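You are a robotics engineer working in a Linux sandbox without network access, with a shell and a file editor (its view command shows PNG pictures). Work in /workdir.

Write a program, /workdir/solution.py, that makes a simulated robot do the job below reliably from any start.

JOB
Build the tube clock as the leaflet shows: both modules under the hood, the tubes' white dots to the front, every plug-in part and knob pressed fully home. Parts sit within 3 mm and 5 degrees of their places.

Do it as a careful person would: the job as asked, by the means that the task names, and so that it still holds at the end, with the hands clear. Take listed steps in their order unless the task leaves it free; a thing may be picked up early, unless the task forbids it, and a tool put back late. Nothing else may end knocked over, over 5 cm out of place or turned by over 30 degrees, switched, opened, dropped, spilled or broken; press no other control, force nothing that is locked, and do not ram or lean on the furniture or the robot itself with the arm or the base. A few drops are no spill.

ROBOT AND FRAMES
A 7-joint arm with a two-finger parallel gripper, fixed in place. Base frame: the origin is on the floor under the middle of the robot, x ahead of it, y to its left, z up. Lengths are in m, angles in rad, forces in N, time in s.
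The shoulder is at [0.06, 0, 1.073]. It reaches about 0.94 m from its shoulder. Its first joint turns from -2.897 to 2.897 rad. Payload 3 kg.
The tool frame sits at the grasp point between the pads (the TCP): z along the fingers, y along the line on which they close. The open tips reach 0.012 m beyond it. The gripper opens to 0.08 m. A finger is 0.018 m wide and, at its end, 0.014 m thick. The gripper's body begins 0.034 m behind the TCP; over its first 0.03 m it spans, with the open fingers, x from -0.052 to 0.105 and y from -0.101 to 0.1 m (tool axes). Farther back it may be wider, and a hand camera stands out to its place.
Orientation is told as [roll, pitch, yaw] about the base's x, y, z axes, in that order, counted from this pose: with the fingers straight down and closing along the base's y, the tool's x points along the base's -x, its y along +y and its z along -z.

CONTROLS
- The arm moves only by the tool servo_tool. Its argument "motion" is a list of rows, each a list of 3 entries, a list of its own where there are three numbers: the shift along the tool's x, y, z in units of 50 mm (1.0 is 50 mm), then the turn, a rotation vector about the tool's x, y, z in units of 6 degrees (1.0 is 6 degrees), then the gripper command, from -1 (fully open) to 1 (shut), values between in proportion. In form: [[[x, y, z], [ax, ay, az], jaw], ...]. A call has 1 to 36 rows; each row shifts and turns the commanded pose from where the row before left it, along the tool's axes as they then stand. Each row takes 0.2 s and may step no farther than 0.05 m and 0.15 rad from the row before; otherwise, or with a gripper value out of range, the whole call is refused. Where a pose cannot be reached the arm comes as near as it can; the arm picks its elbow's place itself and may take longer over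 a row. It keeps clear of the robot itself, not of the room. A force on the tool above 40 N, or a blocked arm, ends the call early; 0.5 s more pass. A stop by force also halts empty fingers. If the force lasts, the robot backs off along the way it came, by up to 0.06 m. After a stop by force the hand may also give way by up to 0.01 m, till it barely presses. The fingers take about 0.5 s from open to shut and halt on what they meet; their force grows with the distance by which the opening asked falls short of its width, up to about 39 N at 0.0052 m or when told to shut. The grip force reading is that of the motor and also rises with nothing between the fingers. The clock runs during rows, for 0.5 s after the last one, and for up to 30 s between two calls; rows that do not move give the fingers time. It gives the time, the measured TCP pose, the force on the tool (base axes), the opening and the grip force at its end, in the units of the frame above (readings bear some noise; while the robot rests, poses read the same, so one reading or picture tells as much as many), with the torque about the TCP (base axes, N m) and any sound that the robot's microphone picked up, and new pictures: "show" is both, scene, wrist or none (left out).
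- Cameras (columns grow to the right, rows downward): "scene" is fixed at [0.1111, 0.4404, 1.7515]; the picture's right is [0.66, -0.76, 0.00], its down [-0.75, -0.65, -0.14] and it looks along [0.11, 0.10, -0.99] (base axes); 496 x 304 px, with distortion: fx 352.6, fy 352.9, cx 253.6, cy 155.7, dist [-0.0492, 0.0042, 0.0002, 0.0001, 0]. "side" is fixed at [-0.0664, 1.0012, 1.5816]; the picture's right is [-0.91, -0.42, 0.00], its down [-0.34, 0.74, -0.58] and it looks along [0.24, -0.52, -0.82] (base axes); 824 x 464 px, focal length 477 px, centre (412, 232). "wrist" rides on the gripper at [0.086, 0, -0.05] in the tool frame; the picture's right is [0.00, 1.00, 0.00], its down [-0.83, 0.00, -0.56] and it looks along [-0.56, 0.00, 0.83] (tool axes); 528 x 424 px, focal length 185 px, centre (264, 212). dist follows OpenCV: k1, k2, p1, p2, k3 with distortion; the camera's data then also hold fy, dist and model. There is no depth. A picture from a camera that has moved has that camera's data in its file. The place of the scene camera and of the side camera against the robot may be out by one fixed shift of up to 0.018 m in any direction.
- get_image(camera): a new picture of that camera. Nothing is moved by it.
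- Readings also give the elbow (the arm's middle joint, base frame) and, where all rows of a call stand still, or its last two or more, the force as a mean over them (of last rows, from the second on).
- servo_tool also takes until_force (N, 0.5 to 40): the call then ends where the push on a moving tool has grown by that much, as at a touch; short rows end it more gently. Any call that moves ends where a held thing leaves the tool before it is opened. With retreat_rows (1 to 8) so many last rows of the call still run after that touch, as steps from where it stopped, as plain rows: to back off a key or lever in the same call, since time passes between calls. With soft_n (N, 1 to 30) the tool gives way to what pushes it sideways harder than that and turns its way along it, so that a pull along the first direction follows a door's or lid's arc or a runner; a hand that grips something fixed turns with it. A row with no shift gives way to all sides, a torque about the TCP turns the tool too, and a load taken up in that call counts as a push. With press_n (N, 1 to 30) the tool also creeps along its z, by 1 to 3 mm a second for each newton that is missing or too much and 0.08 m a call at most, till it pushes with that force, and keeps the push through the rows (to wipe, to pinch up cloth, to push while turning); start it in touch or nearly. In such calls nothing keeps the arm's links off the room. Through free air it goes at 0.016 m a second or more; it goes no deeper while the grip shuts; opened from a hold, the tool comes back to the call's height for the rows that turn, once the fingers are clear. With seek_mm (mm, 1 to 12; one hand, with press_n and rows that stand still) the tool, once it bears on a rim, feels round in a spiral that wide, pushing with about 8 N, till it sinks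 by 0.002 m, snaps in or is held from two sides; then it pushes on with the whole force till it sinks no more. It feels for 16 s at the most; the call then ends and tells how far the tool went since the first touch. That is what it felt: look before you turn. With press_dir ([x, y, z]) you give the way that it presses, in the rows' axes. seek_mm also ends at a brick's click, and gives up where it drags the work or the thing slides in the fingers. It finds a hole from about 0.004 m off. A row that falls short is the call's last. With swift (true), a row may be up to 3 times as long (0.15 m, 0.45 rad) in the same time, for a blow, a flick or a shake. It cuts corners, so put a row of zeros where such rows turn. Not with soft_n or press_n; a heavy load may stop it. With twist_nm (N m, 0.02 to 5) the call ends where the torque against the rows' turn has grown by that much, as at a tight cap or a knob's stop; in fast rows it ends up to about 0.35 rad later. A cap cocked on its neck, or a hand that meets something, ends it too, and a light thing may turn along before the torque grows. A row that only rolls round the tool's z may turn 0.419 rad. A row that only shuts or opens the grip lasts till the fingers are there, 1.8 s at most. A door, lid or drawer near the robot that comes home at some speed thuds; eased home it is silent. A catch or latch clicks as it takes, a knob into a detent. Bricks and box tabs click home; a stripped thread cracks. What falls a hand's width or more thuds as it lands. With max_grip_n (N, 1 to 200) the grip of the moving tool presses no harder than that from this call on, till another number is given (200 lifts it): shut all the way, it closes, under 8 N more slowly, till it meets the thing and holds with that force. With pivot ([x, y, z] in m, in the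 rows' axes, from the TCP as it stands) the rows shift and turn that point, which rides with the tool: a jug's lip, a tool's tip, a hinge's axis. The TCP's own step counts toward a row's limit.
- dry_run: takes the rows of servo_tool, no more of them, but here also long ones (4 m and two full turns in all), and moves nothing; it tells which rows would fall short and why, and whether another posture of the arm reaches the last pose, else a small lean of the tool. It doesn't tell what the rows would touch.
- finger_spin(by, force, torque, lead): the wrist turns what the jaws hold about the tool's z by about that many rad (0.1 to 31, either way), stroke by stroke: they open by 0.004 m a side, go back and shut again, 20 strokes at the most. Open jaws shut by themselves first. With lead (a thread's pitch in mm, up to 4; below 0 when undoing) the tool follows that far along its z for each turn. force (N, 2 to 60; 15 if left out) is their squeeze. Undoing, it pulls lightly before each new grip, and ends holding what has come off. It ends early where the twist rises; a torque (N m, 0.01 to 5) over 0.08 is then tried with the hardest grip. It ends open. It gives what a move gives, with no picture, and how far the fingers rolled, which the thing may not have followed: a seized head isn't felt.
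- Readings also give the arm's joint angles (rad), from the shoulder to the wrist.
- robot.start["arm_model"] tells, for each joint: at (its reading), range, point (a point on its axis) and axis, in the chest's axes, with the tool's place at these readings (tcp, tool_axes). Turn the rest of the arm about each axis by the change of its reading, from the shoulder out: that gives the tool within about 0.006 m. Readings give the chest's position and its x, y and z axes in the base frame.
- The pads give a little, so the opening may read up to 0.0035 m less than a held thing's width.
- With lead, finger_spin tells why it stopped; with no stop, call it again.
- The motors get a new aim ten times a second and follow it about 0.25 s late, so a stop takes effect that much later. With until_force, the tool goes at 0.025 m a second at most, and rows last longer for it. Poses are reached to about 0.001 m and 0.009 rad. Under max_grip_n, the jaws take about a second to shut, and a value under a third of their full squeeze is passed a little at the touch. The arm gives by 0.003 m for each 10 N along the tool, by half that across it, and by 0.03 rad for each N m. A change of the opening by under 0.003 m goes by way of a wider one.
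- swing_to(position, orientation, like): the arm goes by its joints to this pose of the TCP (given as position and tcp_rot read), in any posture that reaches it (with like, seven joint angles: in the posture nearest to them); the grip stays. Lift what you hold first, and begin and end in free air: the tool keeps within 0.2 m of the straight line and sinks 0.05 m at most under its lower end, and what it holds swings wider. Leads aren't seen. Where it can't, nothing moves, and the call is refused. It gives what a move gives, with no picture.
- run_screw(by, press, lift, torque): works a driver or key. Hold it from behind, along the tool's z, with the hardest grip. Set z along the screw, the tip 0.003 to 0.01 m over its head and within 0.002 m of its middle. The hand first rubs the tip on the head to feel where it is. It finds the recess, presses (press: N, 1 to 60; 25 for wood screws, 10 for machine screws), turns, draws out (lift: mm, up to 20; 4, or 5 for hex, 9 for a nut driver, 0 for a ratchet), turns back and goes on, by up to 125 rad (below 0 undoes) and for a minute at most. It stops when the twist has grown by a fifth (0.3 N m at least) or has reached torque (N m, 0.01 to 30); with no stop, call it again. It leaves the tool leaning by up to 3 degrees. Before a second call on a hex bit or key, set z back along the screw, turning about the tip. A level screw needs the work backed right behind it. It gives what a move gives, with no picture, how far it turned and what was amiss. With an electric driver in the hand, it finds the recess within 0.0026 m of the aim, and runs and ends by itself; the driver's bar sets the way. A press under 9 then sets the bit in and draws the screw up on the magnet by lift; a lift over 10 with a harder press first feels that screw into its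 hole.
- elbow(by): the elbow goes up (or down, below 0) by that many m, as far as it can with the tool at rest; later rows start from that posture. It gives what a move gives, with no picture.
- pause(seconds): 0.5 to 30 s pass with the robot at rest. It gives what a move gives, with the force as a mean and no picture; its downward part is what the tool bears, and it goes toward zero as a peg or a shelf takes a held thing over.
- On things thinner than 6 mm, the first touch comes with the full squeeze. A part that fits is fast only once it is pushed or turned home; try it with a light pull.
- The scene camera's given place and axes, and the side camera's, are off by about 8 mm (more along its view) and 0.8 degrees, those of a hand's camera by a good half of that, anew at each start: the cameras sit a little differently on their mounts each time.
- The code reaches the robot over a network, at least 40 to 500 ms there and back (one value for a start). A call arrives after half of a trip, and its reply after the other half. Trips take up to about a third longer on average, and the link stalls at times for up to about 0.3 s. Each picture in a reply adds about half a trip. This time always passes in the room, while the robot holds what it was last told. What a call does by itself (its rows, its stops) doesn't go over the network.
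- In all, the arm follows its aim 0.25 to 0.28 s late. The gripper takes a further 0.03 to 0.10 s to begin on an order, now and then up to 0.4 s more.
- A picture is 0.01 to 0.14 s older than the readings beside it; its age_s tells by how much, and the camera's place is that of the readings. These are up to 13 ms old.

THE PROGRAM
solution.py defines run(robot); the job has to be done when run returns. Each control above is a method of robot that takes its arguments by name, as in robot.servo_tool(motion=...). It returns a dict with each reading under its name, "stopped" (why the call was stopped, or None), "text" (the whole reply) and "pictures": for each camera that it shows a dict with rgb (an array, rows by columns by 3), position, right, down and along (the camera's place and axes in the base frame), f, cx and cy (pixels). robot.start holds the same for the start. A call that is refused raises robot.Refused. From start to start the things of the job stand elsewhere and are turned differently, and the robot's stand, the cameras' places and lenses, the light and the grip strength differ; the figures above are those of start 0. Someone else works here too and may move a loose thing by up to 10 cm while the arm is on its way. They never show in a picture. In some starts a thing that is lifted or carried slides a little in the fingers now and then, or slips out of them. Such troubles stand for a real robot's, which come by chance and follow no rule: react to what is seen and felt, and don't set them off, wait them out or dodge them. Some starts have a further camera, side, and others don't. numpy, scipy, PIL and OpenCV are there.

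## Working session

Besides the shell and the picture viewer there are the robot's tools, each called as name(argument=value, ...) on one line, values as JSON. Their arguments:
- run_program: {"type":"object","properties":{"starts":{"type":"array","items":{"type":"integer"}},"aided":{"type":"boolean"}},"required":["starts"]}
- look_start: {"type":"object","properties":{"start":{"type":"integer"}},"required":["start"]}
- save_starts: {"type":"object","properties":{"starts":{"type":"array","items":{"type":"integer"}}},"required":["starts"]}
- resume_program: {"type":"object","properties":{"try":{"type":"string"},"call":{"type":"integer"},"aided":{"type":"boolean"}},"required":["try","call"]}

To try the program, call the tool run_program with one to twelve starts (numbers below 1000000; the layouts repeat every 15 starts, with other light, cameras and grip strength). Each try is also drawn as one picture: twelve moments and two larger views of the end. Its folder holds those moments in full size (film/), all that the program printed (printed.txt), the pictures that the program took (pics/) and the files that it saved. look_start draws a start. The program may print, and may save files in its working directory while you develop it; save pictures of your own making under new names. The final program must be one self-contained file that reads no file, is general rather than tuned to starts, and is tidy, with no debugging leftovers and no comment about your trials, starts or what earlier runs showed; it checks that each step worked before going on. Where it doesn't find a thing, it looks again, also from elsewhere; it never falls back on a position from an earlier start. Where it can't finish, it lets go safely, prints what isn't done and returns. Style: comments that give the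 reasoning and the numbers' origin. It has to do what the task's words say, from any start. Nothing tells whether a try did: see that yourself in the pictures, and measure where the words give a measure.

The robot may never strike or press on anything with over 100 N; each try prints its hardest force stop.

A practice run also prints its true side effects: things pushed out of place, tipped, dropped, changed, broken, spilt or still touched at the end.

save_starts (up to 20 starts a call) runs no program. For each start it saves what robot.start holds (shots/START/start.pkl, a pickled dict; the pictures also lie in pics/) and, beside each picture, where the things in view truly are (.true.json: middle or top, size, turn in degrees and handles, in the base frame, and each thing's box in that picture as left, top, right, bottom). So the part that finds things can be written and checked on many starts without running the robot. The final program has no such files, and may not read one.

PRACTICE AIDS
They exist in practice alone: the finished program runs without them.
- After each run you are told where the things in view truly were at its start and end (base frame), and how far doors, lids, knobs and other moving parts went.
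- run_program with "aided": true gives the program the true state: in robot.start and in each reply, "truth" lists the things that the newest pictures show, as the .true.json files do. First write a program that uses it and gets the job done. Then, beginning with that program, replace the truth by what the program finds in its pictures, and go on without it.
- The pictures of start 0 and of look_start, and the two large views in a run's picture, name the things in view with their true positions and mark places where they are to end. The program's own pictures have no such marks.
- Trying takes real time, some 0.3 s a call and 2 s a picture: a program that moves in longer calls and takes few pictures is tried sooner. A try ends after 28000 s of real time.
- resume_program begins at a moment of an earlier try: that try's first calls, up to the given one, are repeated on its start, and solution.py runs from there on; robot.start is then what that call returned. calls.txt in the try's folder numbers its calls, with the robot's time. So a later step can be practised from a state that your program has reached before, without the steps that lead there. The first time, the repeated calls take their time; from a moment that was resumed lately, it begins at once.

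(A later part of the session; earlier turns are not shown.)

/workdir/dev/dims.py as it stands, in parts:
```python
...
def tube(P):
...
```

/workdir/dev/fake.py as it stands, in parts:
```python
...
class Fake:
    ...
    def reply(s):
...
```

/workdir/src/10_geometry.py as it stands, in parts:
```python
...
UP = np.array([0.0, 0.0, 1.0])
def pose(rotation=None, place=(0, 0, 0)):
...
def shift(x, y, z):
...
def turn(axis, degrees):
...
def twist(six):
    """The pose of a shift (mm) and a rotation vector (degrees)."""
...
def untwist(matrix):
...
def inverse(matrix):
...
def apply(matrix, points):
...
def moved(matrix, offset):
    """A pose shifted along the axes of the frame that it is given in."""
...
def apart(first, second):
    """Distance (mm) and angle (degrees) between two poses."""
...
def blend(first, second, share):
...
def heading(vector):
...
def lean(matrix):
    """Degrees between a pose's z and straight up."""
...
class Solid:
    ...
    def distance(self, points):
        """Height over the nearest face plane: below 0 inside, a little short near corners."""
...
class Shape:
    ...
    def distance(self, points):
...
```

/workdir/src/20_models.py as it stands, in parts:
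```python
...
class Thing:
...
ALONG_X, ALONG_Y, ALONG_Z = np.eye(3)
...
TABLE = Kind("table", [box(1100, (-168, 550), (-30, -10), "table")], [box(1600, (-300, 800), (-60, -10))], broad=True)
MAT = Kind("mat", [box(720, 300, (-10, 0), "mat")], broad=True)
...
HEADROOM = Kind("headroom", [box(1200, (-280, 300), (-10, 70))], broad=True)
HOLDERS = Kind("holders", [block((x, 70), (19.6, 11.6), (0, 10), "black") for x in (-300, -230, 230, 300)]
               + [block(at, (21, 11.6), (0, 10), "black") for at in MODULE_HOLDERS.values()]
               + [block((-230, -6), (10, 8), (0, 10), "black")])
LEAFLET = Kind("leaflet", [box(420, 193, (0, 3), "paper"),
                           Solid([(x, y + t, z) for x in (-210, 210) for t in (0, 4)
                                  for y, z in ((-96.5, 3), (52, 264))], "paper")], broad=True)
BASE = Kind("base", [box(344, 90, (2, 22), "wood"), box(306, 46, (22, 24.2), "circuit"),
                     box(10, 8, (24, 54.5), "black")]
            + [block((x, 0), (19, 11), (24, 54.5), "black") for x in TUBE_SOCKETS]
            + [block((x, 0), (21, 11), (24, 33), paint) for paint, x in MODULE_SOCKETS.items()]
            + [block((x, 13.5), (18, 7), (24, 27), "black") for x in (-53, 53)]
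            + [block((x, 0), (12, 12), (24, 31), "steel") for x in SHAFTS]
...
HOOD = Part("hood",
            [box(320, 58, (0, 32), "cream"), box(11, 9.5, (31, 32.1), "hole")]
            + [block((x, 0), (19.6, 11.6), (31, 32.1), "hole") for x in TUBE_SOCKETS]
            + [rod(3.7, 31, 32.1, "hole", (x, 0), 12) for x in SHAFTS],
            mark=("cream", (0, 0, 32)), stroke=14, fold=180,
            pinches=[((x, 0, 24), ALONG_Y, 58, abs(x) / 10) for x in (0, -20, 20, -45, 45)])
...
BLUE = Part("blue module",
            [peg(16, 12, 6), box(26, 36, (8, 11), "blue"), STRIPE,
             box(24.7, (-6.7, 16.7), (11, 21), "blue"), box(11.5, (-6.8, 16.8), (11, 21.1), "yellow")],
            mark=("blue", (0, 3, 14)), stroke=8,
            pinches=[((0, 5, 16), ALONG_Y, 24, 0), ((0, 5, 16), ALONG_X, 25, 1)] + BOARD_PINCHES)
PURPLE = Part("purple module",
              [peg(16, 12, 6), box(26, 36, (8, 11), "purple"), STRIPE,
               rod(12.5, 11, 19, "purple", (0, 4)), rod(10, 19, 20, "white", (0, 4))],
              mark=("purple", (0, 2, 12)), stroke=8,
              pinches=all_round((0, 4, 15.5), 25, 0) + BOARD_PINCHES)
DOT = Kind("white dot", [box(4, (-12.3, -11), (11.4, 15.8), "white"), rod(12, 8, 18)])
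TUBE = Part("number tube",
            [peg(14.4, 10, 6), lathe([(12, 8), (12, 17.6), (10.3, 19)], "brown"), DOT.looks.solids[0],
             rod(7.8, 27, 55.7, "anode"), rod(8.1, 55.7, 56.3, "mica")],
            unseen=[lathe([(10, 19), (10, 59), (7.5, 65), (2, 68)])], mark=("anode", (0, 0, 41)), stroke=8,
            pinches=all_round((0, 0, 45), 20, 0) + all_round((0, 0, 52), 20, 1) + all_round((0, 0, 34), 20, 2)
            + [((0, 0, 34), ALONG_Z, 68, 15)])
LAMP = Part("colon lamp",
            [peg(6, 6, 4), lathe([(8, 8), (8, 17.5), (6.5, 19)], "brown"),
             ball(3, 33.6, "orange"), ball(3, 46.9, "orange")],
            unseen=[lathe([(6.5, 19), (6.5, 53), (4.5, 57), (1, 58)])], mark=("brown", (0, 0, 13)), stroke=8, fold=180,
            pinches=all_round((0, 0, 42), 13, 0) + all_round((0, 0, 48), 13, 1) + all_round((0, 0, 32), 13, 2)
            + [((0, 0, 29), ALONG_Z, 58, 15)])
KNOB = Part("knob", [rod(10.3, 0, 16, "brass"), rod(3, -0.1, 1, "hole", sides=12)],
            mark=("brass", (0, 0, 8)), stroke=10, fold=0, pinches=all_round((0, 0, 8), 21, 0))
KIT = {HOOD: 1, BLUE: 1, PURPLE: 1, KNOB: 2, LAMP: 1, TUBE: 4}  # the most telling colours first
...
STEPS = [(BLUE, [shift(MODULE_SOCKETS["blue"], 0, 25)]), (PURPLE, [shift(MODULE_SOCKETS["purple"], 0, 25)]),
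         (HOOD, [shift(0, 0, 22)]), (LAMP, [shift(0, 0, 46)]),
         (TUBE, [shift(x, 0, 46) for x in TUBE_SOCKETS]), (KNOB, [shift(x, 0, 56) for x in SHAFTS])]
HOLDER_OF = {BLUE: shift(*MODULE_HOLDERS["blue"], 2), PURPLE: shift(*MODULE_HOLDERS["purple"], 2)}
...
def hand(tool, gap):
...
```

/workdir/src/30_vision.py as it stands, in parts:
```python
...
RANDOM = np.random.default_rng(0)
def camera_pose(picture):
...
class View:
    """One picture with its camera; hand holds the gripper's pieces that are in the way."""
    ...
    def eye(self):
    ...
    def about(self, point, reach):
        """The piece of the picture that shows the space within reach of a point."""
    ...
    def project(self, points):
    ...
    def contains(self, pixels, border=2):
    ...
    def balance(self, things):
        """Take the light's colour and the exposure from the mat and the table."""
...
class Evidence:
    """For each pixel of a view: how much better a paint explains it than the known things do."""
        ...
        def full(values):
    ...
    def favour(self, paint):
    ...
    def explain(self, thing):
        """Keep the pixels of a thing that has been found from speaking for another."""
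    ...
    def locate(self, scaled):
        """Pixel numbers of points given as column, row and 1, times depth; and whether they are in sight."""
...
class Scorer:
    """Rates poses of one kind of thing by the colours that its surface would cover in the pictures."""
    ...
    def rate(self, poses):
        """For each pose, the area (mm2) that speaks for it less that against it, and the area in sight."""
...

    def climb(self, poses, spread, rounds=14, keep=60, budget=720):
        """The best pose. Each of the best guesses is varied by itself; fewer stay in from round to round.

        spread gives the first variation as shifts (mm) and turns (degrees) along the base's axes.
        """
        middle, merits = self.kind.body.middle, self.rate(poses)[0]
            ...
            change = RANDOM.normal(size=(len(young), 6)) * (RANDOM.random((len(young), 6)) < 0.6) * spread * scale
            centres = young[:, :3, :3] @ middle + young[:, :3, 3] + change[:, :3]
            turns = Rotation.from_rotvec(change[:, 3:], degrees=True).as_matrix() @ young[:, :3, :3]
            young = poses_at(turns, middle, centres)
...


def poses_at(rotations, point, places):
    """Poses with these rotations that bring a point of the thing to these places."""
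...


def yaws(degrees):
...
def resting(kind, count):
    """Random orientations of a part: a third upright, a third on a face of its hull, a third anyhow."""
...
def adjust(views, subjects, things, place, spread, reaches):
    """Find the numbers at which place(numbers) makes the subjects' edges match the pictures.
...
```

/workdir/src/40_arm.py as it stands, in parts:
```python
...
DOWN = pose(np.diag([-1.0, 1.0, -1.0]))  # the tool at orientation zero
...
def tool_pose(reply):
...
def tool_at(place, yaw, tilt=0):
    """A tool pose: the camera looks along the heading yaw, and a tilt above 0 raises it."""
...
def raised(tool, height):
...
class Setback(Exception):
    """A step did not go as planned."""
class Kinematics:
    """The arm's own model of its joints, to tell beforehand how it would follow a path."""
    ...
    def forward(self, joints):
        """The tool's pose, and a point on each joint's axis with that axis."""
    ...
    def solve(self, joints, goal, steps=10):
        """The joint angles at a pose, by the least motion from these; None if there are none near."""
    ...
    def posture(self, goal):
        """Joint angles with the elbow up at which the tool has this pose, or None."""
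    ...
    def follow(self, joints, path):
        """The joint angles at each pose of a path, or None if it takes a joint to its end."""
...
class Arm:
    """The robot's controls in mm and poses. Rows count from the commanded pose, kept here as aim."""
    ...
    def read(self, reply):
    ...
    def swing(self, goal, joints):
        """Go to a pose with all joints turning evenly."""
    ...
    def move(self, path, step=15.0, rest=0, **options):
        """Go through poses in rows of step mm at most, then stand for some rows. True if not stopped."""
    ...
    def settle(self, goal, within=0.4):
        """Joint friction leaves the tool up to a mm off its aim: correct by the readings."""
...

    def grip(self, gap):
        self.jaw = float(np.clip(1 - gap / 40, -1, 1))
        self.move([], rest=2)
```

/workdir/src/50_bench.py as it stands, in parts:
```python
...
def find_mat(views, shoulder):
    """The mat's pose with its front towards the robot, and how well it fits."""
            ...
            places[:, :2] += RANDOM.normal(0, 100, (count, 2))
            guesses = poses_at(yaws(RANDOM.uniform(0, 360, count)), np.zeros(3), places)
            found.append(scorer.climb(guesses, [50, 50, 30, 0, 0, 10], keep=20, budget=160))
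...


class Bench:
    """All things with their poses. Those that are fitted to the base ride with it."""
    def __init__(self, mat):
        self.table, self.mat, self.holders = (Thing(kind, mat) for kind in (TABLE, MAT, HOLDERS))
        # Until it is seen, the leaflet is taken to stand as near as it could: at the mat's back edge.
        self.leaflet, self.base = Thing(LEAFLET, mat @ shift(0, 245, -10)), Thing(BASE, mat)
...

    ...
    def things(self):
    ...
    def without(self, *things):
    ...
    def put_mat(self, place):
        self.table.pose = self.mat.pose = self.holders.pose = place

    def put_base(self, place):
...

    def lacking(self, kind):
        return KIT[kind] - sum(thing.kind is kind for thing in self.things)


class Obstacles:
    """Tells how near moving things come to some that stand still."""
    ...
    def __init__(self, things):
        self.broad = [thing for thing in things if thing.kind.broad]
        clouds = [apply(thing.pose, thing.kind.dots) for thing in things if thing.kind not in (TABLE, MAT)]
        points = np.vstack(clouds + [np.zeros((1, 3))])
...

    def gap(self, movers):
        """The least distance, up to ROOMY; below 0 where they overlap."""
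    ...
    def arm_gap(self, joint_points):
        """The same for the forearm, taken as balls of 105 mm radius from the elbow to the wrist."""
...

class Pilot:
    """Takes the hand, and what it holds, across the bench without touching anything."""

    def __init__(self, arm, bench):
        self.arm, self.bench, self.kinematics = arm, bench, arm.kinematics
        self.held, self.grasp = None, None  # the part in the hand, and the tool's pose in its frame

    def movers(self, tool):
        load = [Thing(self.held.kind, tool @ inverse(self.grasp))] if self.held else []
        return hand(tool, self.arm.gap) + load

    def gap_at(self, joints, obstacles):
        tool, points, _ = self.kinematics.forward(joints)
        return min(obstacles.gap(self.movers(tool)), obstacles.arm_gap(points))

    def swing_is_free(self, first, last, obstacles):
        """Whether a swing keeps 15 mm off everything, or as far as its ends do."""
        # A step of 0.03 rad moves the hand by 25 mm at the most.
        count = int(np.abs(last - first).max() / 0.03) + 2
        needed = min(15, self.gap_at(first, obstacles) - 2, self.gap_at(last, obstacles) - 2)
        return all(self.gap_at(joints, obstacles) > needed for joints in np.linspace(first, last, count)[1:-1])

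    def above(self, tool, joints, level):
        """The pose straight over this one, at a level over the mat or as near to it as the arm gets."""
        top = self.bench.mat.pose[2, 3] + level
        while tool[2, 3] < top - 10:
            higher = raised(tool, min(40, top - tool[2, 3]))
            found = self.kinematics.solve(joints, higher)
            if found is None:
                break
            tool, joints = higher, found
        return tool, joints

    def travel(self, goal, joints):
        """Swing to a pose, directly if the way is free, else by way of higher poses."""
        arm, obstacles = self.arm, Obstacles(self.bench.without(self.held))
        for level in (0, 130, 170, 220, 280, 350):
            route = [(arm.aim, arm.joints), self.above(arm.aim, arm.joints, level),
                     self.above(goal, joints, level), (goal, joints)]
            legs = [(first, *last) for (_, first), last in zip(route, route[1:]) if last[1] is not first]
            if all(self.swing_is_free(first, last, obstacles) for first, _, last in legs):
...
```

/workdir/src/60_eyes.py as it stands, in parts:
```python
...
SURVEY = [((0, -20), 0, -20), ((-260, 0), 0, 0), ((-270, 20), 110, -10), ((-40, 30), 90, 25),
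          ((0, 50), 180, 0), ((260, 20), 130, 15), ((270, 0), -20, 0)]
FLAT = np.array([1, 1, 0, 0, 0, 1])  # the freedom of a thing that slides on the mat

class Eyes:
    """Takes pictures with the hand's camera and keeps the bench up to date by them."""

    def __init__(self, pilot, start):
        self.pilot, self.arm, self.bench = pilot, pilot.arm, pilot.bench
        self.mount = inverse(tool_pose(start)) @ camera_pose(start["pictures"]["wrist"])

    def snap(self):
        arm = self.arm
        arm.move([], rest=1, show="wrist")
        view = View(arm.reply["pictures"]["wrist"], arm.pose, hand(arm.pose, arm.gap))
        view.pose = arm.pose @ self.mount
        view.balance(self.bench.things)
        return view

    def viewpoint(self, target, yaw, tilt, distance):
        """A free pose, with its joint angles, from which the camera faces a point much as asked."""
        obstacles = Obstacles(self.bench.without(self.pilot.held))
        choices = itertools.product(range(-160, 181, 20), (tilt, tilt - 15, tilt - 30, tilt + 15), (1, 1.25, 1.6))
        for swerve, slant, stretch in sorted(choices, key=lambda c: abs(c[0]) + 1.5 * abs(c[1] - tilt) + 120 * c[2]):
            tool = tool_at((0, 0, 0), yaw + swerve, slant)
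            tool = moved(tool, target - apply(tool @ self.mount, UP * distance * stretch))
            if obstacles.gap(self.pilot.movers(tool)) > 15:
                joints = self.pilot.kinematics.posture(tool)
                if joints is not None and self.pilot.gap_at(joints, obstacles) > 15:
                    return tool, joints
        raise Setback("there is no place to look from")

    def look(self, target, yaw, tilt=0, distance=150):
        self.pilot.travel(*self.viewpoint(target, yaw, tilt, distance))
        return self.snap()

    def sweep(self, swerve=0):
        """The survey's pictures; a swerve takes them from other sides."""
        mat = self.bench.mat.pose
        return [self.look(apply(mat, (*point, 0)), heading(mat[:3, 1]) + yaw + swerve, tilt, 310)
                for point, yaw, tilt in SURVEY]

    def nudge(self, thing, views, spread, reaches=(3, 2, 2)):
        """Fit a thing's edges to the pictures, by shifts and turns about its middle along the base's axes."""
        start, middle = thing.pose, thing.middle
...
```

View /workdir/pics/a.png

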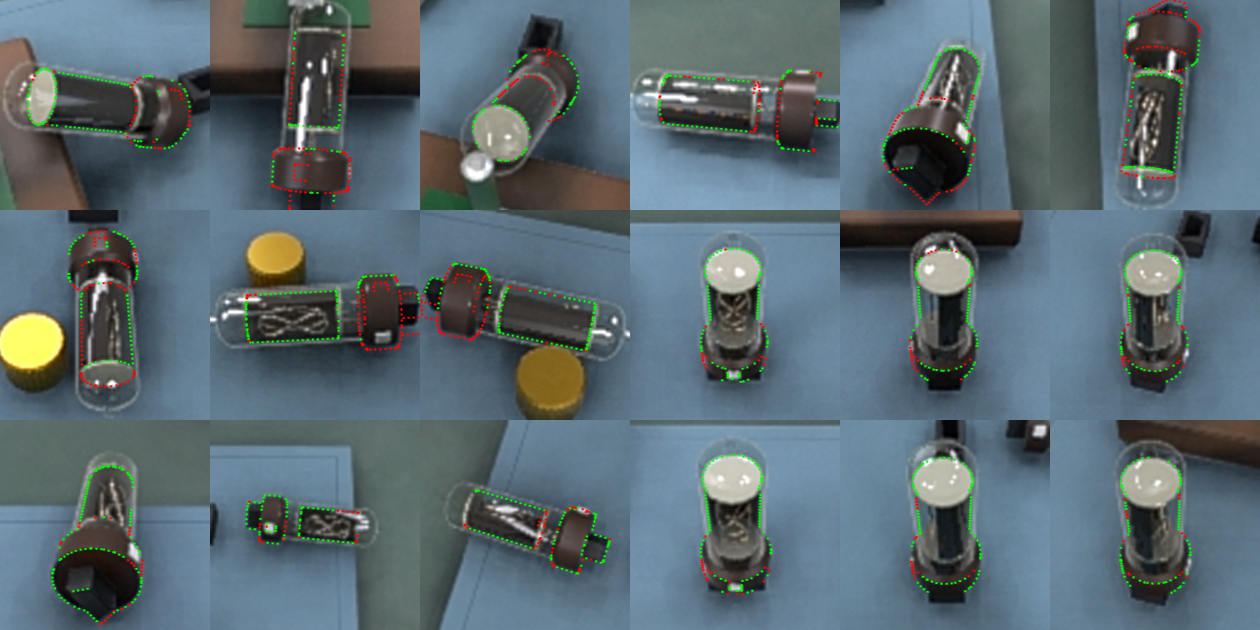

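```bash
cd /workdir && python3 - <<'E'
p='src/30_vision.py'; s=open(p).read()
s=s.replace('''    def climb(self, poses, spread, rounds=14, keep=60, budget=720):''','''    def climb(self, poses, spread, axes=np.eye(3), rounds=14, keep=60, budget=720):''')
s=s.replace("spread gives the first variation as shifts (mm) and turns (degrees) along the base's axes.","spread gives the first variation as shifts (mm) and turns (degrees) along the axes.")
s=s.replace("young[:, :3, 3] + change[:, :3]","young[:, :3, 3] + change[:, :3] @ axes.T").replace("Rotation.from_rotvec(change[:, 3:], degrees=True)","Rotation.from_rotvec(change[:, 3:] @ axes.T, degrees=True)")
s=s.replace('''def poses_at(rotations, point, places):''','''def poses_at(rotations, point=np.zeros(3), places=0):''')
open(p,'w').write(s)

p='src/50_bench.py'; s=open(p).read()
s=s.replace('''        self.table, self.mat, self.holders = (Thing(kind, mat) for kind in (TABLE, MAT, HOLDERS))
''','''        self.table, self.mat, self.holders, self.headroom = (Thing(kind, mat) for kind in (TABLE, MAT, HOLDERS, HEADROOM))
''')
s=s.replace("self.table.pose = self.mat.pose = self.holders.pose = place","self.table.pose = self.mat.pose = self.holders.pose = self.headroom.pose = place")
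s=s.replace('''    def lacking(self, kind):''','''    def forget(self, thing):
        self.fitted.pop(thing, None)
        self.loose = [other for other in self.loose if other is not thing]

    def lacking(self, kind):''')
s=s.replace("if thing.kind not in (TABLE, MAT)]","if thing.kind not in (TABLE, MAT, HEADROOM)]")
a=s.index('class Pilot:')
s=s[:a]+'''class Pilot:
    """Takes the hand, and what it holds, across the bench without touching anything."""

    def __init__(self, arm, bench):
        self.arm, self.bench, self.kinematics = arm, bench, arm.kinematics
        self.held, self.grasp = None, None  # the part in the hand, and the tool's pose in its frame

    def movers(self, tool):
        load = [Thing(self.held.kind, tool @ inverse(self.grasp))] if self.held else []
        return hand(tool, self.arm.gap) + load

    def airspace(self):
        """What the hand keeps clear of on its way: all things, and wherever a part could be unseen."""
        return Obstacles(self.bench.without(self.held) + [self.bench.headroom])

    def gap_at(self, joints, obstacles):
        tool, points, _ = self.kinematics.forward(joints)
        return min(obstacles.gap(self.movers(tool)), obstacles.arm_gap(points))

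    def swing_is_free(self, first, last, obstacles):
        """Whether a swing keeps 15 mm off everything, or as far as its ends do."""
        # A step of 0.03 rad moves the hand by 25 mm at the most.
        count = int(np.abs(last - first).max() / 0.03) + 2
        needed = min(15, self.gap_at(first, obstacles) - 2, self.gap_at(last, obstacles) - 2)
        return all(self.gap_at(joints, obstacles) > needed for joints in np.linspace(first, last, count)[1:-1])

    def above(self, tool, joints, level):
        """The pose straight over this one, at a level over the mat or as near to it as the arm gets."""
        top = self.bench.mat.pose[2, 3] + level
        while tool[2, 3] < top - 10:
            higher = raised(tool, min(40, top - tool[2, 3]))
            found = self.kinematics.solve(joints, higher)
            if found is None:
                break
            tool, joints = higher, found
        return tool, joints

    def rise(self):
        """Go straight up out of the things."""
        arm, obstacles = self.arm, self.airspace()
        height = next((h for h in range(0, 200, 10) if obstacles.gap(self.movers(raised(arm.pose, h))) > 13), 200)
        if height:
            arm.move([raised(arm.aim, height)], step=8)

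    def travel(self, goal, joints):
        """Swing to a pose, directly if the way is free, else by way of higher poses."""
        arm, obstacles = self.arm, self.airspace()
        for level in (0, 150, 190, 240, 300, 370):
            route = [(arm.aim, arm.joints), self.above(arm.aim, arm.joints, level),
                     self.above(goal, joints, level), (goal, joints)]
            legs = [(first, *last) for (_, first), last in zip(route, route[1:]) if last[1] is not first]
            if all(self.swing_is_free(first, last, obstacles) for first, _, last in legs):
                for first, tool, last in legs:
                    # A swing that bows far from the straight line is refused, so a wide one goes in pieces.
                    pieces = int(np.abs(last - first)[:6].max() / 1.0) + 1
                    for between in np.linspace(first, last, pieces + 1)[1:-1]:
                        arm.swing(self.kinematics.forward(between)[0], between)
                    arm.swing(tool, last)
                return
        raise Setback("there is no free way for the hand")
'''
s=s.replace("yaws(RANDOM.uniform(0, 360, count)), np.zeros(3), places)","yaws(RANDOM.uniform(0, 360, count)), places=places)")
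open(p,'w').write(s)

p='src/40_arm.py'; s=open(p).read()
a=s.index('    def grip(self, gap):')
s=s[:a]+'''    def grip(self, gap):
        self.jaw = float(np.clip(1 - gap / 40, -1, 1))
        self.move([], rest=2)

    def press(self, force, rows=6, **options):
        """Push straight down with a force, giving way to the sides."""
        self.move([], rest=rows, press_n=force, press_dir=(-self.aim[2, :3]).tolist(), **options)
        # The aim ends below the tool, by what the arm and its joints' friction give: 0.5 mm a newton.
        self.aim = raised(self.pose, -0.5 * max(self.force[2], 0))

    def unload(self):
        """Rise till the tool barely presses, so that it does not lunge when it lets go."""
        for _ in range(3):
            if self.force[2] > 4:
                self.move([raised(self.aim, 0.45 * self.force[2])], step=3, rest=2)
'''
open(p,'w').write(s)

p='src/60_eyes.py'; s=open(p).read()
a=s.index('class Eyes:')
s=s[:a]+'''class Eyes:
    """Takes pictures with the hand's camera and keeps the bench up to date by them."""

    def __init__(self, pilot, start):
        self.pilot, self.arm, self.bench = pilot, pilot.arm, pilot.bench
        self.mount = inverse(tool_pose(start)) @ camera_pose(start["pictures"]["wrist"])

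    def snap(self):
        arm, pilot = self.arm, self.pilot
        arm.move([], rest=1, show="wrist")
        if pilot.held:
            pilot.held.pose = arm.pose @ inverse(pilot.grasp)
        view = View(arm.reply["pictures"]["wrist"], arm.pose, hand(arm.pose, arm.gap))
        view.pose = arm.pose @ self.mount
        view.balance(self.bench.things)
        return view

    def viewpoint(self, target, yaw, tilt, distance):
        """A free pose, with its joint angles, from which the camera faces a point much as asked."""
        obstacles = self.pilot.airspace()
        choices = itertools.product(range(-160, 181, 20), (tilt, tilt - 15, tilt - 30, tilt + 15), (1, 1.15, 1.3, 1.6))
        for swerve, slant, stretch in sorted(choices, key=lambda c: abs(c[0]) + 1.5 * abs(c[1] - tilt) + 120 * c[2]):
            tool = tool_at((0, 0, 0), yaw + swerve, slant)
            tool = moved(tool, target - apply(tool @ self.mount, UP * distance * stretch))
            if obstacles.gap(self.pilot.movers(tool)) > 13:
                joints = self.pilot.kinematics.posture(tool)
                if joints is not None and self.pilot.gap_at(joints, obstacles) > 12:
                    return tool, joints
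        raise Setback("there is no place to look from")

    def look(self, target, yaw, tilt=0, distance=150):
        self.pilot.travel(*self.viewpoint(target, yaw, tilt, distance))
        return self.snap()

    def sweep(self, swerve=0):
        """The survey's pictures; a swerve takes them from other sides."""
        mat = self.bench.mat.pose
        return [self.look(apply(mat, (*point, 0)), heading(mat[:3, 1]) + yaw + swerve, tilt, 310)
                for point, yaw, tilt in SURVEY]

    def evidences(self, thing, views, reach=0):
        """What the pictures show about a thing's place, and so much farther, that the others do not explain."""
        others = self.bench.without(thing, *(self.bench.fitted if thing is self.bench.base else ()))
        return [Evidence(view.about(thing.middle, thing.kind.body.radius + reach), others) for view in views]

    def nudge(self, thing, views, spread, axes=np.eye(3), reaches=(3, 2, 2)):
        """Fit a thing's edges to the pictures by shifts and turns about its middle. Gives the share found."""
        start, frame = thing.pose, pose(axes, thing.middle)
        subjects = [thing] + (list(self.bench.fitted) if thing is self.bench.base else [])

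        def place(numbers):
            thing.pose = frame @ twist(numbers) @ inverse(frame) @ start
            if thing is self.bench.base:
                self.bench.put_base(thing.pose)

        numbers, share = adjust(views, subjects, self.bench.things, place, np.maximum(spread, 1e-3), reaches)
        place(numbers)
        return share

    def slide(self, kind, evidences, xs, ys, yaw, height=0):
        """The best pose for a large thing that lies flat, within bounds in the mat's frame, and its quality."""
        scorer, count = Scorer(kind, evidences, 400), 1500
        places = np.c_[RANDOM.uniform(*xs, count), RANDOM.uniform(*ys, count), np.full(count, height)]
        guesses = self.bench.mat.pose @ poses_at(yaws(RANDOM.uniform(-yaw, yaw, count)), places=places)
        best = scorer.climb(guesses, FLAT * [15, 15, 0, 0, 0, 6], rounds=10, keep=16, budget=128)
        return best, scorer.quality(best)

    def find_large(self, views):
        """Find the leaflet, the base and, unless it is on the base or in the hand, the hood, to a few mm."""
        bench = self.bench
        evidences = [Evidence(view, [bench.table, bench.mat, bench.holders]) for view in views]
        leaflet, quality = self.slide(LEAFLET, evidences, (-300, 300), (245, 450), 30, -10)
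        if quality > 0.2:
            bench.leaflet.pose = leaflet
        base, quality = self.slide(BASE, evidences, (-150, 150), (-100, 170), 40)
        if quality < 0.1:
            raise Setback("the base is not in sight")
        bench.put_base(base)
        if bench.lacking(HOOD):
            hood, quality = self.slide(HOOD, evidences, (-200, 200), (-180, 180), 90)
            if quality < 0.2:
                raise Setback("the hood is not in sight")
            bench.loose.append(Thing(HOOD, hood))

    def calibrate(self, views):
        """Find the mat, base and hood closely, and with them the camera's true place on the hand."""
        bench = self.bench
        mat, mount = bench.mat.pose, self.mount

        def place_mat(numbers):
            bench.put_mat(mat @ twist([*numbers[:3], 0, 0, numbers[3]]))

        place_mat(adjust(views, [bench.mat], [bench.table, bench.mat], place_mat, [40, 40, 30, 3], (28, 16, 8, 5))[0])
        for view in views:
            view.balance([bench.table, bench.mat])
        self.find_large(views)
        mat = bench.mat.pose
        base, hood = inverse(mat) @ bench.base.pose, inverse(mat) @ bench.loose[0].pose

        def place(numbers):
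            place_mat(numbers)
            bench.put_base(bench.mat.pose @ base @ twist([*numbers[4:6], 0, 0, 0, numbers[6]]))
            bench.loose[0].pose = bench.mat.pose @ hood @ twist([*numbers[7:9], 0, 0, 0, numbers[9]])
            self.mount = mount @ twist(numbers[10:])
            for view in views:
                view.pose = view.tool @ self.mount

        numbers, share = adjust(views, [bench.mat, bench.holders, bench.base, bench.loose[0]], bench.things, place,
                                [5, 5, 8, 1] + [5, 5, 2] * 2 + [5] * 3 + [1] * 3, (8, 5, 3, 2, 2))
        place(numbers)
        note("calibrated", share, untwist(inverse(mount) @ self.mount))
        if share < 0.5:
            raise Setback("the pictures do not agree")

    def spot(self, views):
        """Find the parts that the bench lacks among what the pictures show and nothing known explains."""
        bench = self.bench
        evidences = [Evidence(view, bench.things) for view in views]
        # A grid over the table as far as a part could have been moved or have rolled.
        points = apply(bench.mat.pose, np.mgrid[-500:501:4, -240:290:4, -2:80:7].reshape(3, -1).T)
        points = points[LEAFLET.body.distance(apply(inverse(bench.leaflet.pose), points)) > 6]
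        located = [e.locate((e.projection @ np.c_[points, np.ones(len(points))].T).astype(np.float32)) for e in evidences]
        witnesses = sum(seen.astype(np.float32) for _, seen in located)
        for kind in KIT:
            tried, misses = np.zeros(len(points), bool), 0
            while bench.lacking(kind) and misses < 3 and kind is not HOOD:
                votes = sum(cv2.blur(evidence.favour(kind.mark_paint), (3, 3)).ravel()[index] * seen
                            for evidence, (index, seen) in zip(evidences, located)) / (witnesses + 1)
                mark = points[np.where(tried, -1, votes).argmax()]
                tried |= np.linalg.norm(points - mark, axis=1) < 20
                note("seed", kind.name, apply(inverse(bench.mat.pose), mark), np.where(tried, -1, votes).max(), votes.max())
                thing = Thing(kind, shift(*(mark - kind.mark)))
                if self.inspect(thing):
                    for evidence in evidences:
                        evidence.explain(thing)
                else:
                    misses += 1

    def inspect(self, thing):
        """Look closely from three sides at a part's believed place. The bench keeps the part if it is there."""
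        bench, kind, mark = self.bench, thing.kind, apply(thing.pose, thing.kind.mark)
        bench.forget(thing)
        back = heading(bench.mat.pose[:3, 1])
        views = [self.look(mark, back + side) for side in (0, 100, -130)]
        scorer, count = Scorer(kind, self.evidences(thing, views, 30)), 4000
        guesses = poses_at(resting(kind, count), kind.mark, mark + RANDOM.normal(0, 6, (count, 3)))
        thing.pose = scorer.climb(guesses, [3, 3, 3, 14, 14, 20], rounds=18)
        quality = scorer.quality(thing.pose)
        if quality < 0.25:
            note("not found", kind.name, quality)
            return False
        bench.loose.append(thing)
        share = self.nudge(thing, views, [2, 2, 2, 6, 6, 6])
        note("found", quality, share, thing)
        # Nothing leans by so little: the part stands on its flat end.
        upright = lean(thing.pose) < 4
        if upright:
            thing.pose = pose(yaws([heading(thing.pose[:3, 0])])[0], thing.pose[:3, 3])
            self.nudge(thing, views, [2, 2, 2, 0, 0, 4])
        if kind is TUBE and self.find_dot(thing, views) and upright:
            # The dot's edges tell the turn to half a degree, but only when seen from straight ahead.
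            views.append(self.look(thing.middle, heading(thing.pose[:3, 1]), -10))
            if self.find_dot(thing, views[-1:]):
                self.nudge(thing, views[-1:], [0.3, 0.3, 0.3, 0, 0, 4])
        note("  fine", thing)
        return True

    def find_dot(self, tube, views):
        """Turn a tube about its axis till its dot lies on a white spot, if the pictures show one."""
        poses = tube.pose @ poses_at(yaws(np.arange(0, 360, 2)))
        merit, sight = Scorer(DOT, self.evidences(tube, views), 2000).rate(poses)
        merit -= 0.3 * sight  # the collar's own brown scores up to that share
        tube.oriented = merit.max() > 1.5
        note("  dot", merit.max(), sight[merit.argmax()])
        if tube.oriented:
            tube.pose = poses[merit.argmax()]
        return tube.oriented

    def missing(self, views):
        """The parts whose places the pictures show, and show to be empty."""
        gone = []
        for thing in self.bench.loose + list(self.bench.fitted):
            near = [view for view in views if view.contains(view.project(thing.middle), 10)
                    and np.linalg.norm(view.eye - thing.middle) < 420]
            if near and thing is not self.pilot.held:
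                merit, sight = Scorer(thing.kind, self.evidences(thing, near)).rate(thing.pose[None])
                if merit[0] / (sight[0] + 50) < 0.1: note("  watch", merit[0] / (sight[0] + 50), sight[0], thing)
                if merit[0] < -0.2 * (sight[0] + 150):
                    gone.append(thing)
        return gone

    def confirm(self, thing, view):
        """Whether a picture shows a thing within 2 mm of its believed place, which it then corrects a little."""
        before = thing.pose
        share = self.nudge(thing, [view], FLAT * [2, 2, 0, 0, 0, 1])
        note("confirm", thing.kind.name, share, untwist(inverse(before) @ thing.pose))
        return share > 0.4 and apart(before, thing.pose)[0] < 2

    def check_grasp(self, view):
        """Correct the grasp by a picture of the part in the hand: it may have slid or turned on the pads."""
        pilot, thing, axes = self.pilot, self.pilot.held, view.tool[:3, :3]
        expected, fits = thing.pose, []
        scorer = Scorer(thing.kind, self.evidences(thing, [view], 20))
        slid = scorer.climb(np.repeat(expected[None], 10, axis=0), [5, 0, 5, 0, 10, 0], axes, keep=10, budget=200)
        # One picture tells distance poorly, so the expected pose is trusted unless another fits clearly better.
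        for start, trust in ((expected, 0.08), (slid, 0)):
            thing.pose = start
            fits.append((self.nudge(thing, [view], [0.7, 0.2, 0.7, 0.3, 2, 0.3], axes) + trust, thing.pose))
            note("in hand", fits[-1][0], scorer.quality(thing.pose), untwist(inverse(pose(axes, thing.middle)) @ thing.pose @ inverse(expected) @ pose(axes, thing.middle)))
        share, thing.pose = max(fits, key=lambda fit: fit[0])
        if share < 0.35:
            raise Setback(f"the {thing.kind.name} does not show in the hand as it should")
        pilot.grasp = inverse(thing.pose) @ view.tool
'''
open(p,'w').write(s)
E
cat > src/70_plans.py <<'E'

# ---------------------------------------------------------------------------
# Planning: how to hold a part so that it can be both picked up and put in its place
# ---------------------------------------------------------------------------

MARGIN = 1.5  # the least gap to things that the hand passes; their places are known to about 0.7 mm
SLACKS = (8, 4)  # how far each finger opens beyond the part: the more the better


class Grasp:
    """A way to hold a part. pose is the tool's in the part's frame; tilt counts from along its axis."""

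    def __init__(self, kind, place, width, tilt, cost):
        self.kind, self.pose, self.width, self.tilt, self.cost = kind, place, width, tilt, cost

    @functools.cached_property
    def is_clean(self):
        """Whether the shut hand touches the part with its pads alone."""
        return alone(self.kind).gap(hand(self.pose, self.width + 1.5)) > 0.4


@functools.cache
def alone(kind):
    return Obstacles([Thing(kind, np.eye(4))])


@functools.cache
def grasps(kind):
    """At each pinch: either way round, at any tilt, and with the pads drawn back by up to 10 mm."""
    found = []
    for (middle, closing, width, cost), side in itertools.product(kind.pinches, (1, -1)):
        y, z = side * np.array(closing), ALONG_X if closing[2] else -UP
        for tilt, back in itertools.product(range(-165, 181, 15), range(0, 11, 2)):
            place = pose(np.c_[np.cross(y, z), y, z], middle) @ turn("y", tilt) @ shift(0, 0, -back)
            askew = lean(place @ DOWN)
            found.append(Grasp(kind, place, width, askew, cost + back / 4 + askew / 8))
    return found


class Visit:
    """The hand's way down to a tool pose and up again: open on one way, with the part on the other."""

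    def __init__(self, tool, opening, over, joints, movers, room):
        self.tool, self.opening, self.over, self.joints = tool, opening, over, joints
        self.movers, self.room = movers, room


def short_of(tool):
    """Where the open hand begins its last, straight way along the fingers."""
    return tool @ shift(0, 0, -20)


class Plan:
    """A part's way: to a seat on the base, into a holder or onto the free mat."""

    def __init__(self, thing, grasp, fetch, goal, bring, cost):
        self.thing, self.grasp, self.fetch, self.goal, self.bring = thing, grasp, fetch, goal, bring
        self.cost = cost + grasp.cost + sum(max(0, 8 - visit.room) / 2 for visit in (fetch, bring) if visit)


class Planner:
    """Plans for one part, among all things but those to be ignored."""

    def __init__(self, pilot, thing, ignored=()):
        self.pilot, self.bench, self.thing = pilot, pilot.bench, thing
        others = self.bench.without(thing, *ignored)
        self.obstacles, self.airspace = Obstacles(others), Obstacles(others + [self.bench.headroom])
        self.standing = Obstacles([other for other in others if not other.kind.broad])
        self.loose = Obstacles([other for other in others if other in self.bench.loose])
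        self.floor = self.bench.mat.pose[2, 3]

    def visit(self, place, grasp, load_margin):
        """The hand's way to the part at this pose, or None if it is blocked or out of reach."""
        kind, tool = self.thing.kind, place @ grasp.pose
        for slack in SLACKS:
            opening = min(grasp.width + 2 * slack, 80)
            if self.obstacles.gap(hand(tool, opening)) > MARGIN:
                break
        else:
            return None
        load = [Thing(kind, raised(place, height)) for height in (4, 15, 30, 50)]
        if self.loose.gap(load) < load_margin:
            return None
        for height in range(50, 200, 15):
            over = raised(tool, height)
            if self.airspace.gap(hand(over, opening) + [Thing(kind, raised(place, height))]) > 18:
                break
        else:
            return None
        way = [blend(over, short_of(tool), share) for share in (0.4, 0.7, 1)] + [tool]
        passing_by = [piece for step in way for piece in hand(step, opening)]
        itself = [Thing(piece.kind, inverse(place) @ piece.pose) for piece in passing_by]
        if self.obstacles.gap(passing_by) < MARGIN or alone(kind).gap(itself) < 0.4:
            return None
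        kinematics = self.pilot.kinematics
        joints = kinematics.posture(over)
        down = None if joints is None else kinematics.follow(joints, way)
        if down is None or self.obstacles.arm_gap(kinematics.forward(down[-1])[1]) < 5:
            return None
        return Visit(tool, opening, over, joints, passing_by + load, self.standing.gap(hand(tool, opening)))

    def holds(self, wanted):
        """The wanted grasps by which the part can be picked up, the best first, each with its visit."""
        if self.pilot.held:
            if wanted(self.pilot.hold):
                yield self.pilot.hold, None
            return
        place = self.thing.pose
        choice = [grasp for grasp in grasps(self.thing.kind) if wanted(grasp)]
        tools = place @ np.array([grasp.pose for grasp in choice])
        slant = np.degrees(np.arccos(np.clip(-tools[:, 2, 2], -1, 1)))
        corners = np.vstack([apply(piece.pose, piece.kind.body.points) for piece in hand(np.eye(4), 20)])
        lowest = (tools[:, 2, :3] @ corners.T).min(axis=1) + tools[:, 2, 3]
        order = np.argsort([grasp.cost for grasp in choice] + slant / 20, kind="stable")
        for i in order[((slant < 80) & (lowest > self.floor - 10))[order]]:
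            visit = choice[i].is_clean and self.visit(place, choice[i], -MARGIN)
            if visit:
                yield choice[i], visit

    def best(self, wanted, goals, load_margin, tries):
        """The best of the first few plans; goals(grasp) gives poses for the part, each with a cost."""
        found, visits = [], {}
        for grasp, fetch in itertools.islice(self.holds(wanted), tries):
            for goal, cost in goals(grasp):
                # A round part gives the same pose of the tool in many ways.
                key = (np.round((goal @ grasp.pose)[:3] * [20, 20, 20, 1]) + 0.0).tobytes(), grasp.width
                if key not in visits:
                    visits[key] = self.visit(goal, grasp, load_margin)
                if visits[key]:
                    found.append(Plan(self.thing, grasp, fetch, goal, visits[key], cost))
                    break
            if len(found) >= 20:
                break
        return min(found, key=lambda plan: plan.cost, default=None)

    def plug_into(self, places):
        """A plan to one of these places. The arm presses well only within 30 degrees of the fingers' line."""
        kind = self.thing.kind
        # A lamp's peg is hidden, so its turn is felt for at the socket; until then any turn will do.
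        turns = range(0, 360, 15 if kind in (LAMP, KNOB) else kind.fold)

        def goals(grasp):
            options = [(place @ turn("z", angle), rank) for rank, place in enumerate(places) for angle in turns]
            return sorted(((goal, 3 * rank + self.wrist_strain(goal @ grasp.pose)) for goal, rank in options),
                          key=lambda option: option[1])

        return self.best(lambda grasp: grasp.tilt < 31, goals, 3, 400) if self.thing.oriented else None

    def wrist_strain(self, tool):
        """0 with the last joint in the middle of its range, 2 near its ends."""
        middle = heading(tool[:3, 3] - self.pilot.kinematics.points[0]) + self.pilot.kinematics.middle_yaw
        return abs((heading(tool[:3, 1]) - 90 - middle + 180) % 360 - 180) / 90

    @functools.cached_property
    def spots(self):
        """Free places on the mat, the best first: far from other things and within easy reach."""
        points = apply(self.bench.mat.pose, np.mgrid[-320:321:40, -110:111:37, 8:9].reshape(3, -1).T)
        room = np.array([np.linalg.norm(self.standing.points - point, axis=1).min() for point in points])
        reach = np.linalg.norm((points - self.pilot.kinematics.points[0])[:, :2], axis=1)
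        cost = np.maximum(75 - room, 0) / 5 + np.maximum(np.abs(reach - 560) - 90, 0) / 15
        return [(points[i], cost[i]) for i in np.argsort(cost)[:30] if room[i] > 35]

    def set_down(self, leans):
        """A plan to put the part on the free mat, so that it leans by an angle within these bounds."""
        kind = self.thing.kind

        @functools.cache
        def stances(grasp):
            """Tool poses over the origin at which the part touches the mat and the hand does not."""
            found = []
            upright = np.degrees(np.arctan2(grasp.pose[2, 0], -grasp.pose[2, 2]))
            for tilt in [upright, *range(-30, 76, 15)]:
                tool = tool_at((0, 0, 0), 0, tilt)
                place = tool @ inverse(grasp.pose)
                if leans[0] <= lean(place) <= leans[1] and abs(tilt) < 85:
                    place = moved(place, -apply(place, kind.body.middle))
                    place = raised(place, -apply(place, kind.body.points)[:, 2].min())
                    pieces = hand(place @ grasp.pose, grasp.width)
                    if min(apply(piece.pose, piece.kind.body.points)[:, 2].min() for piece in pieces) > MARGIN:
                        found.append(place)
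            return sorted(found, key=lean)[:2]

        def goals(grasp):
            for place, (point, cost) in itertools.product(stances(grasp), self.spots):
                options = [shift(*point[:2], self.floor) @ turn("z", yaw) @ place for yaw in range(0, 360, 30)]
                for goal in sorted(options, key=lambda option: self.wrist_strain(option @ grasp.pose)):
                    yield goal, cost + lean(place) / 10

        return self.best(stances, goals, 20, 60)

    def put_right(self):
        """A plan that leaves the part easier to take, or at least elsewhere."""
        thing, kind = self.thing, self.thing.kind
        # A module tips over on its peg; its holder keeps it upright.
        holder = self.bench.mat.pose @ HOLDER_OF[kind] if kind in HOLDER_OF else None
        plan = self.plug_into([holder]) if holder is not None and apart(holder, thing.pose)[0] > 3 else None
        if plan:
            return plan, True
        # A squat part that is turned part of the way falls on towards upright; a slender one may only lie.
        for leans in [(0, 1.5)] + ([(85, 100)] if kind.slender else [(0, lean(thing.pose) - 40), (0, 180)]):
            plan = self.set_down(leans)
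            if plan:
                return plan, False
        return None, False
E
cat > src/80_hands.py <<'E'

# ---------------------------------------------------------------------------
# Handling
# ---------------------------------------------------------------------------


class Hands:
    """Carries out plans, and checks each step by sight and feel."""

    def __init__(self, eyes):
        self.eyes, self.pilot, self.arm, self.bench = eyes, eyes.pilot, eyes.arm, eyes.bench

    def descend(self, *path):
        """Go down at a creep; anything that is in the way stops the hand at 6 N."""
        if not self.arm.move(path, step=10, until_force=6):
            self.check_hold()
            raise Setback(f"the hand met something: {self.arm.reply['stopped']}")

    def check_hold(self):
        """The fingers close on nothing when a part has slipped out."""
        pilot = self.pilot
        if pilot.held and self.arm.gap < 4:
            self.bench.forget(pilot.held)
            name, pilot.held = pilot.held.kind.name, None
            raise Setback(f"the {name} is not in the hand")

    def pick(self, plan):
        arm, pilot, thing, visit = self.arm, self.pilot, plan.thing, plan.fetch
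        arm.grip(visit.opening)
        pilot.travel(visit.over, visit.joints)
        view, seen = self.eyes.snap(), thing.pose
        thing.doubted = True
        if not self.eyes.confirm(thing, view) or self.eyes.missing([view]):
            raise Setback("something has been moved")
        # The close look from several sides is better than this one picture, unless the part has been nudged.
        if apart(seen, thing.pose)[0] < 1:
            thing.pose = seen
        tool = thing.pose @ plan.grasp.pose
        self.descend(short_of(tool), tool)
        arm.settle(tool)
        grasp = inverse(thing.pose) @ arm.pose
        arm.grip(0)
        note("gripped", arm.gap, plan.grasp.width, arm.force, untwist(inverse(tool) @ arm.pose))
        # The pads give by up to 3.5 mm.
        if not -4.5 < arm.gap - plan.grasp.width < 2:
            arm.grip(visit.opening)
            raise Setback(f"the fingers missed the {thing.kind.name}")
        # Shutting has drawn the part to the middle between the pads.
        pilot.held, pilot.hold = thing, plan.grasp
        pilot.grasp = grasp @ shift(0, (inverse(grasp) @ plan.grasp.pose)[1, 3], 0)
        lifted = arm.move([raised(arm.aim, 14)], step=3) and arm.move([raised(tool, visit.over[2, 3] - visit.tool[2, 3])])
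        self.check_hold()
        if not lifted:
            raise Setback(f"the {thing.kind.name} does not come up: {arm.reply['stopped']}")

    def carry(self, plan):
        """Bring the part over its goal, and see how it sits in the hand there."""
        if plan.fetch:
            self.pick(plan)
        self.pilot.travel(plan.bring.over, plan.bring.joints)
        view = self.eyes.snap()
        self.check_hold()
        self.eyes.check_grasp(view)
        return view

    def let_go(self, plan):
        arm, pilot = self.arm, self.pilot
        arm.unload()
        pilot.held.pose, pilot.held = arm.pose @ inverse(pilot.grasp), None
        arm.grip(plan.bring.opening)
        arm.move([short_of(arm.aim), plan.bring.over], step=10)

    def touch(self, tool):
        """Go down towards a pose till the part bears on something."""
        self.arm.move([tool], step=3, until_force=3)
        self.check_hold()

    def set_down(self, plan):
        """Put a part on the mat, and look at how it has come to rest."""
        self.carry(plan)
        tool = plan.goal @ self.pilot.grasp
        self.descend(raised(tool, 8))
        self.arm.settle(raised(tool, 8))
        self.touch(raised(tool, -6))
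        note("set down", untwist(inverse(tool) @ self.arm.pose), self.arm.force)
        self.let_go(plan)
        if not self.eyes.inspect(plan.thing):
            raise Setback(f"the {plan.thing.kind.name} is not where it was put")

    def enter(self, home, kind):
        """Work a part into the mouth of its socket with a light push, which cannot jam it. True if it is in."""
        arm = self.arm
        mouth = raised(home, kind.stroke + 3)
        centre = apply(home @ inverse(self.pilot.grasp), (0, 0, 0))

        def sinks(force, **options):
            """A part that rests on the rim or in the chamfer stays above two thirds of its stroke."""
            arm.press(force, **options)
            self.check_hold()
            note("   pressed", untwist(inverse(home) @ arm.pose), arm.force, arm.reply["torque"], arm.heard.split(), arm.reply["stopped"])
            return "snap" in arm.heard or min(rim - home[2, 3], kind.stroke) - (arm.pose[2, 3] - home[2, 3]) > 2.8

        self.descend(mouth)
        for count, angle in enumerate(WIGGLES[kind]):
            swivel = shift(*centre) @ turn("z", angle) @ shift(*-centre)
            if count:
                arm.move([raised(arm.pose, mouth[2, 3] - arm.pose[2, 3]), swivel @ mouth], step=5)
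            arm.settle(swivel @ mouth)
            self.touch(swivel @ raised(home, -2))
            note("  touch", angle, untwist(inverse(home) @ arm.pose))
            rim = home[2, 3] + kind.stroke
            if sinks(10, rows=8, soft_n=2) or (kind is not LAMP and sinks(10, seek_mm=4)):
                return True
        return False

    def plug(self, plan, seat=None):
        """Put a part into a seat on the base and press it home, or without a seat into its holder."""
        arm, bench, thing, kind = self.arm, self.bench, plan.thing, plan.thing.kind
        base = bench.base.pose
        view = self.carry(plan)
        goal = plan.goal
        if seat is not None:
            if not self.eyes.confirm(bench.base, view):
                raise Setback("the base has been moved")
            goal = bench.base.pose @ inverse(base) @ goal
        home = goal @ self.pilot.grasp
        arm.heard = ""
        if not self.enter(home, kind):
            raise Setback(f"the {kind.name} does not go in")
        latches = seat is not None and kind is not HOOD
        for force in (20, 26) if latches else (6,):
            arm.press(force, rows=8, soft_n=2)
            note("   home", force, untwist(inverse(home) @ arm.pose), arm.force, arm.reply["torque"], arm.heard.split())
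            if "snap" in arm.heard:
                break
        if latches and "snap" not in arm.heard:
            raise Setback(f"the {kind.name} does not snap home")
        self.let_go(plan)
        thing.pose, thing.doubted = goal, False
        if seat is not None:
            bench.forget(thing)
            bench.fitted[thing] = seat
            bench.put_base(bench.base.pose)
        if not self.eyes.confirm(thing, self.eyes.snap()):
            thing.doubted = True
            raise Setback(f"the {kind.name} does not sit right")


# Turns (degrees) at which a part is offered to its socket. Each step is under twice the peg's play.
WIGGLES = {BLUE: (0, 5, -5), PURPLE: (0, 5, -5), HOOD: (0, 0.5, -0.5), TUBE: (0, 4, -4, 8, -8), KNOB: (0, 0),
           LAMP: (*range(0, 91, 10), *range(-10, -91, -10))}
E
cat > src/90_job.py <<'E'

# ---------------------------------------------------------------------------
# The job
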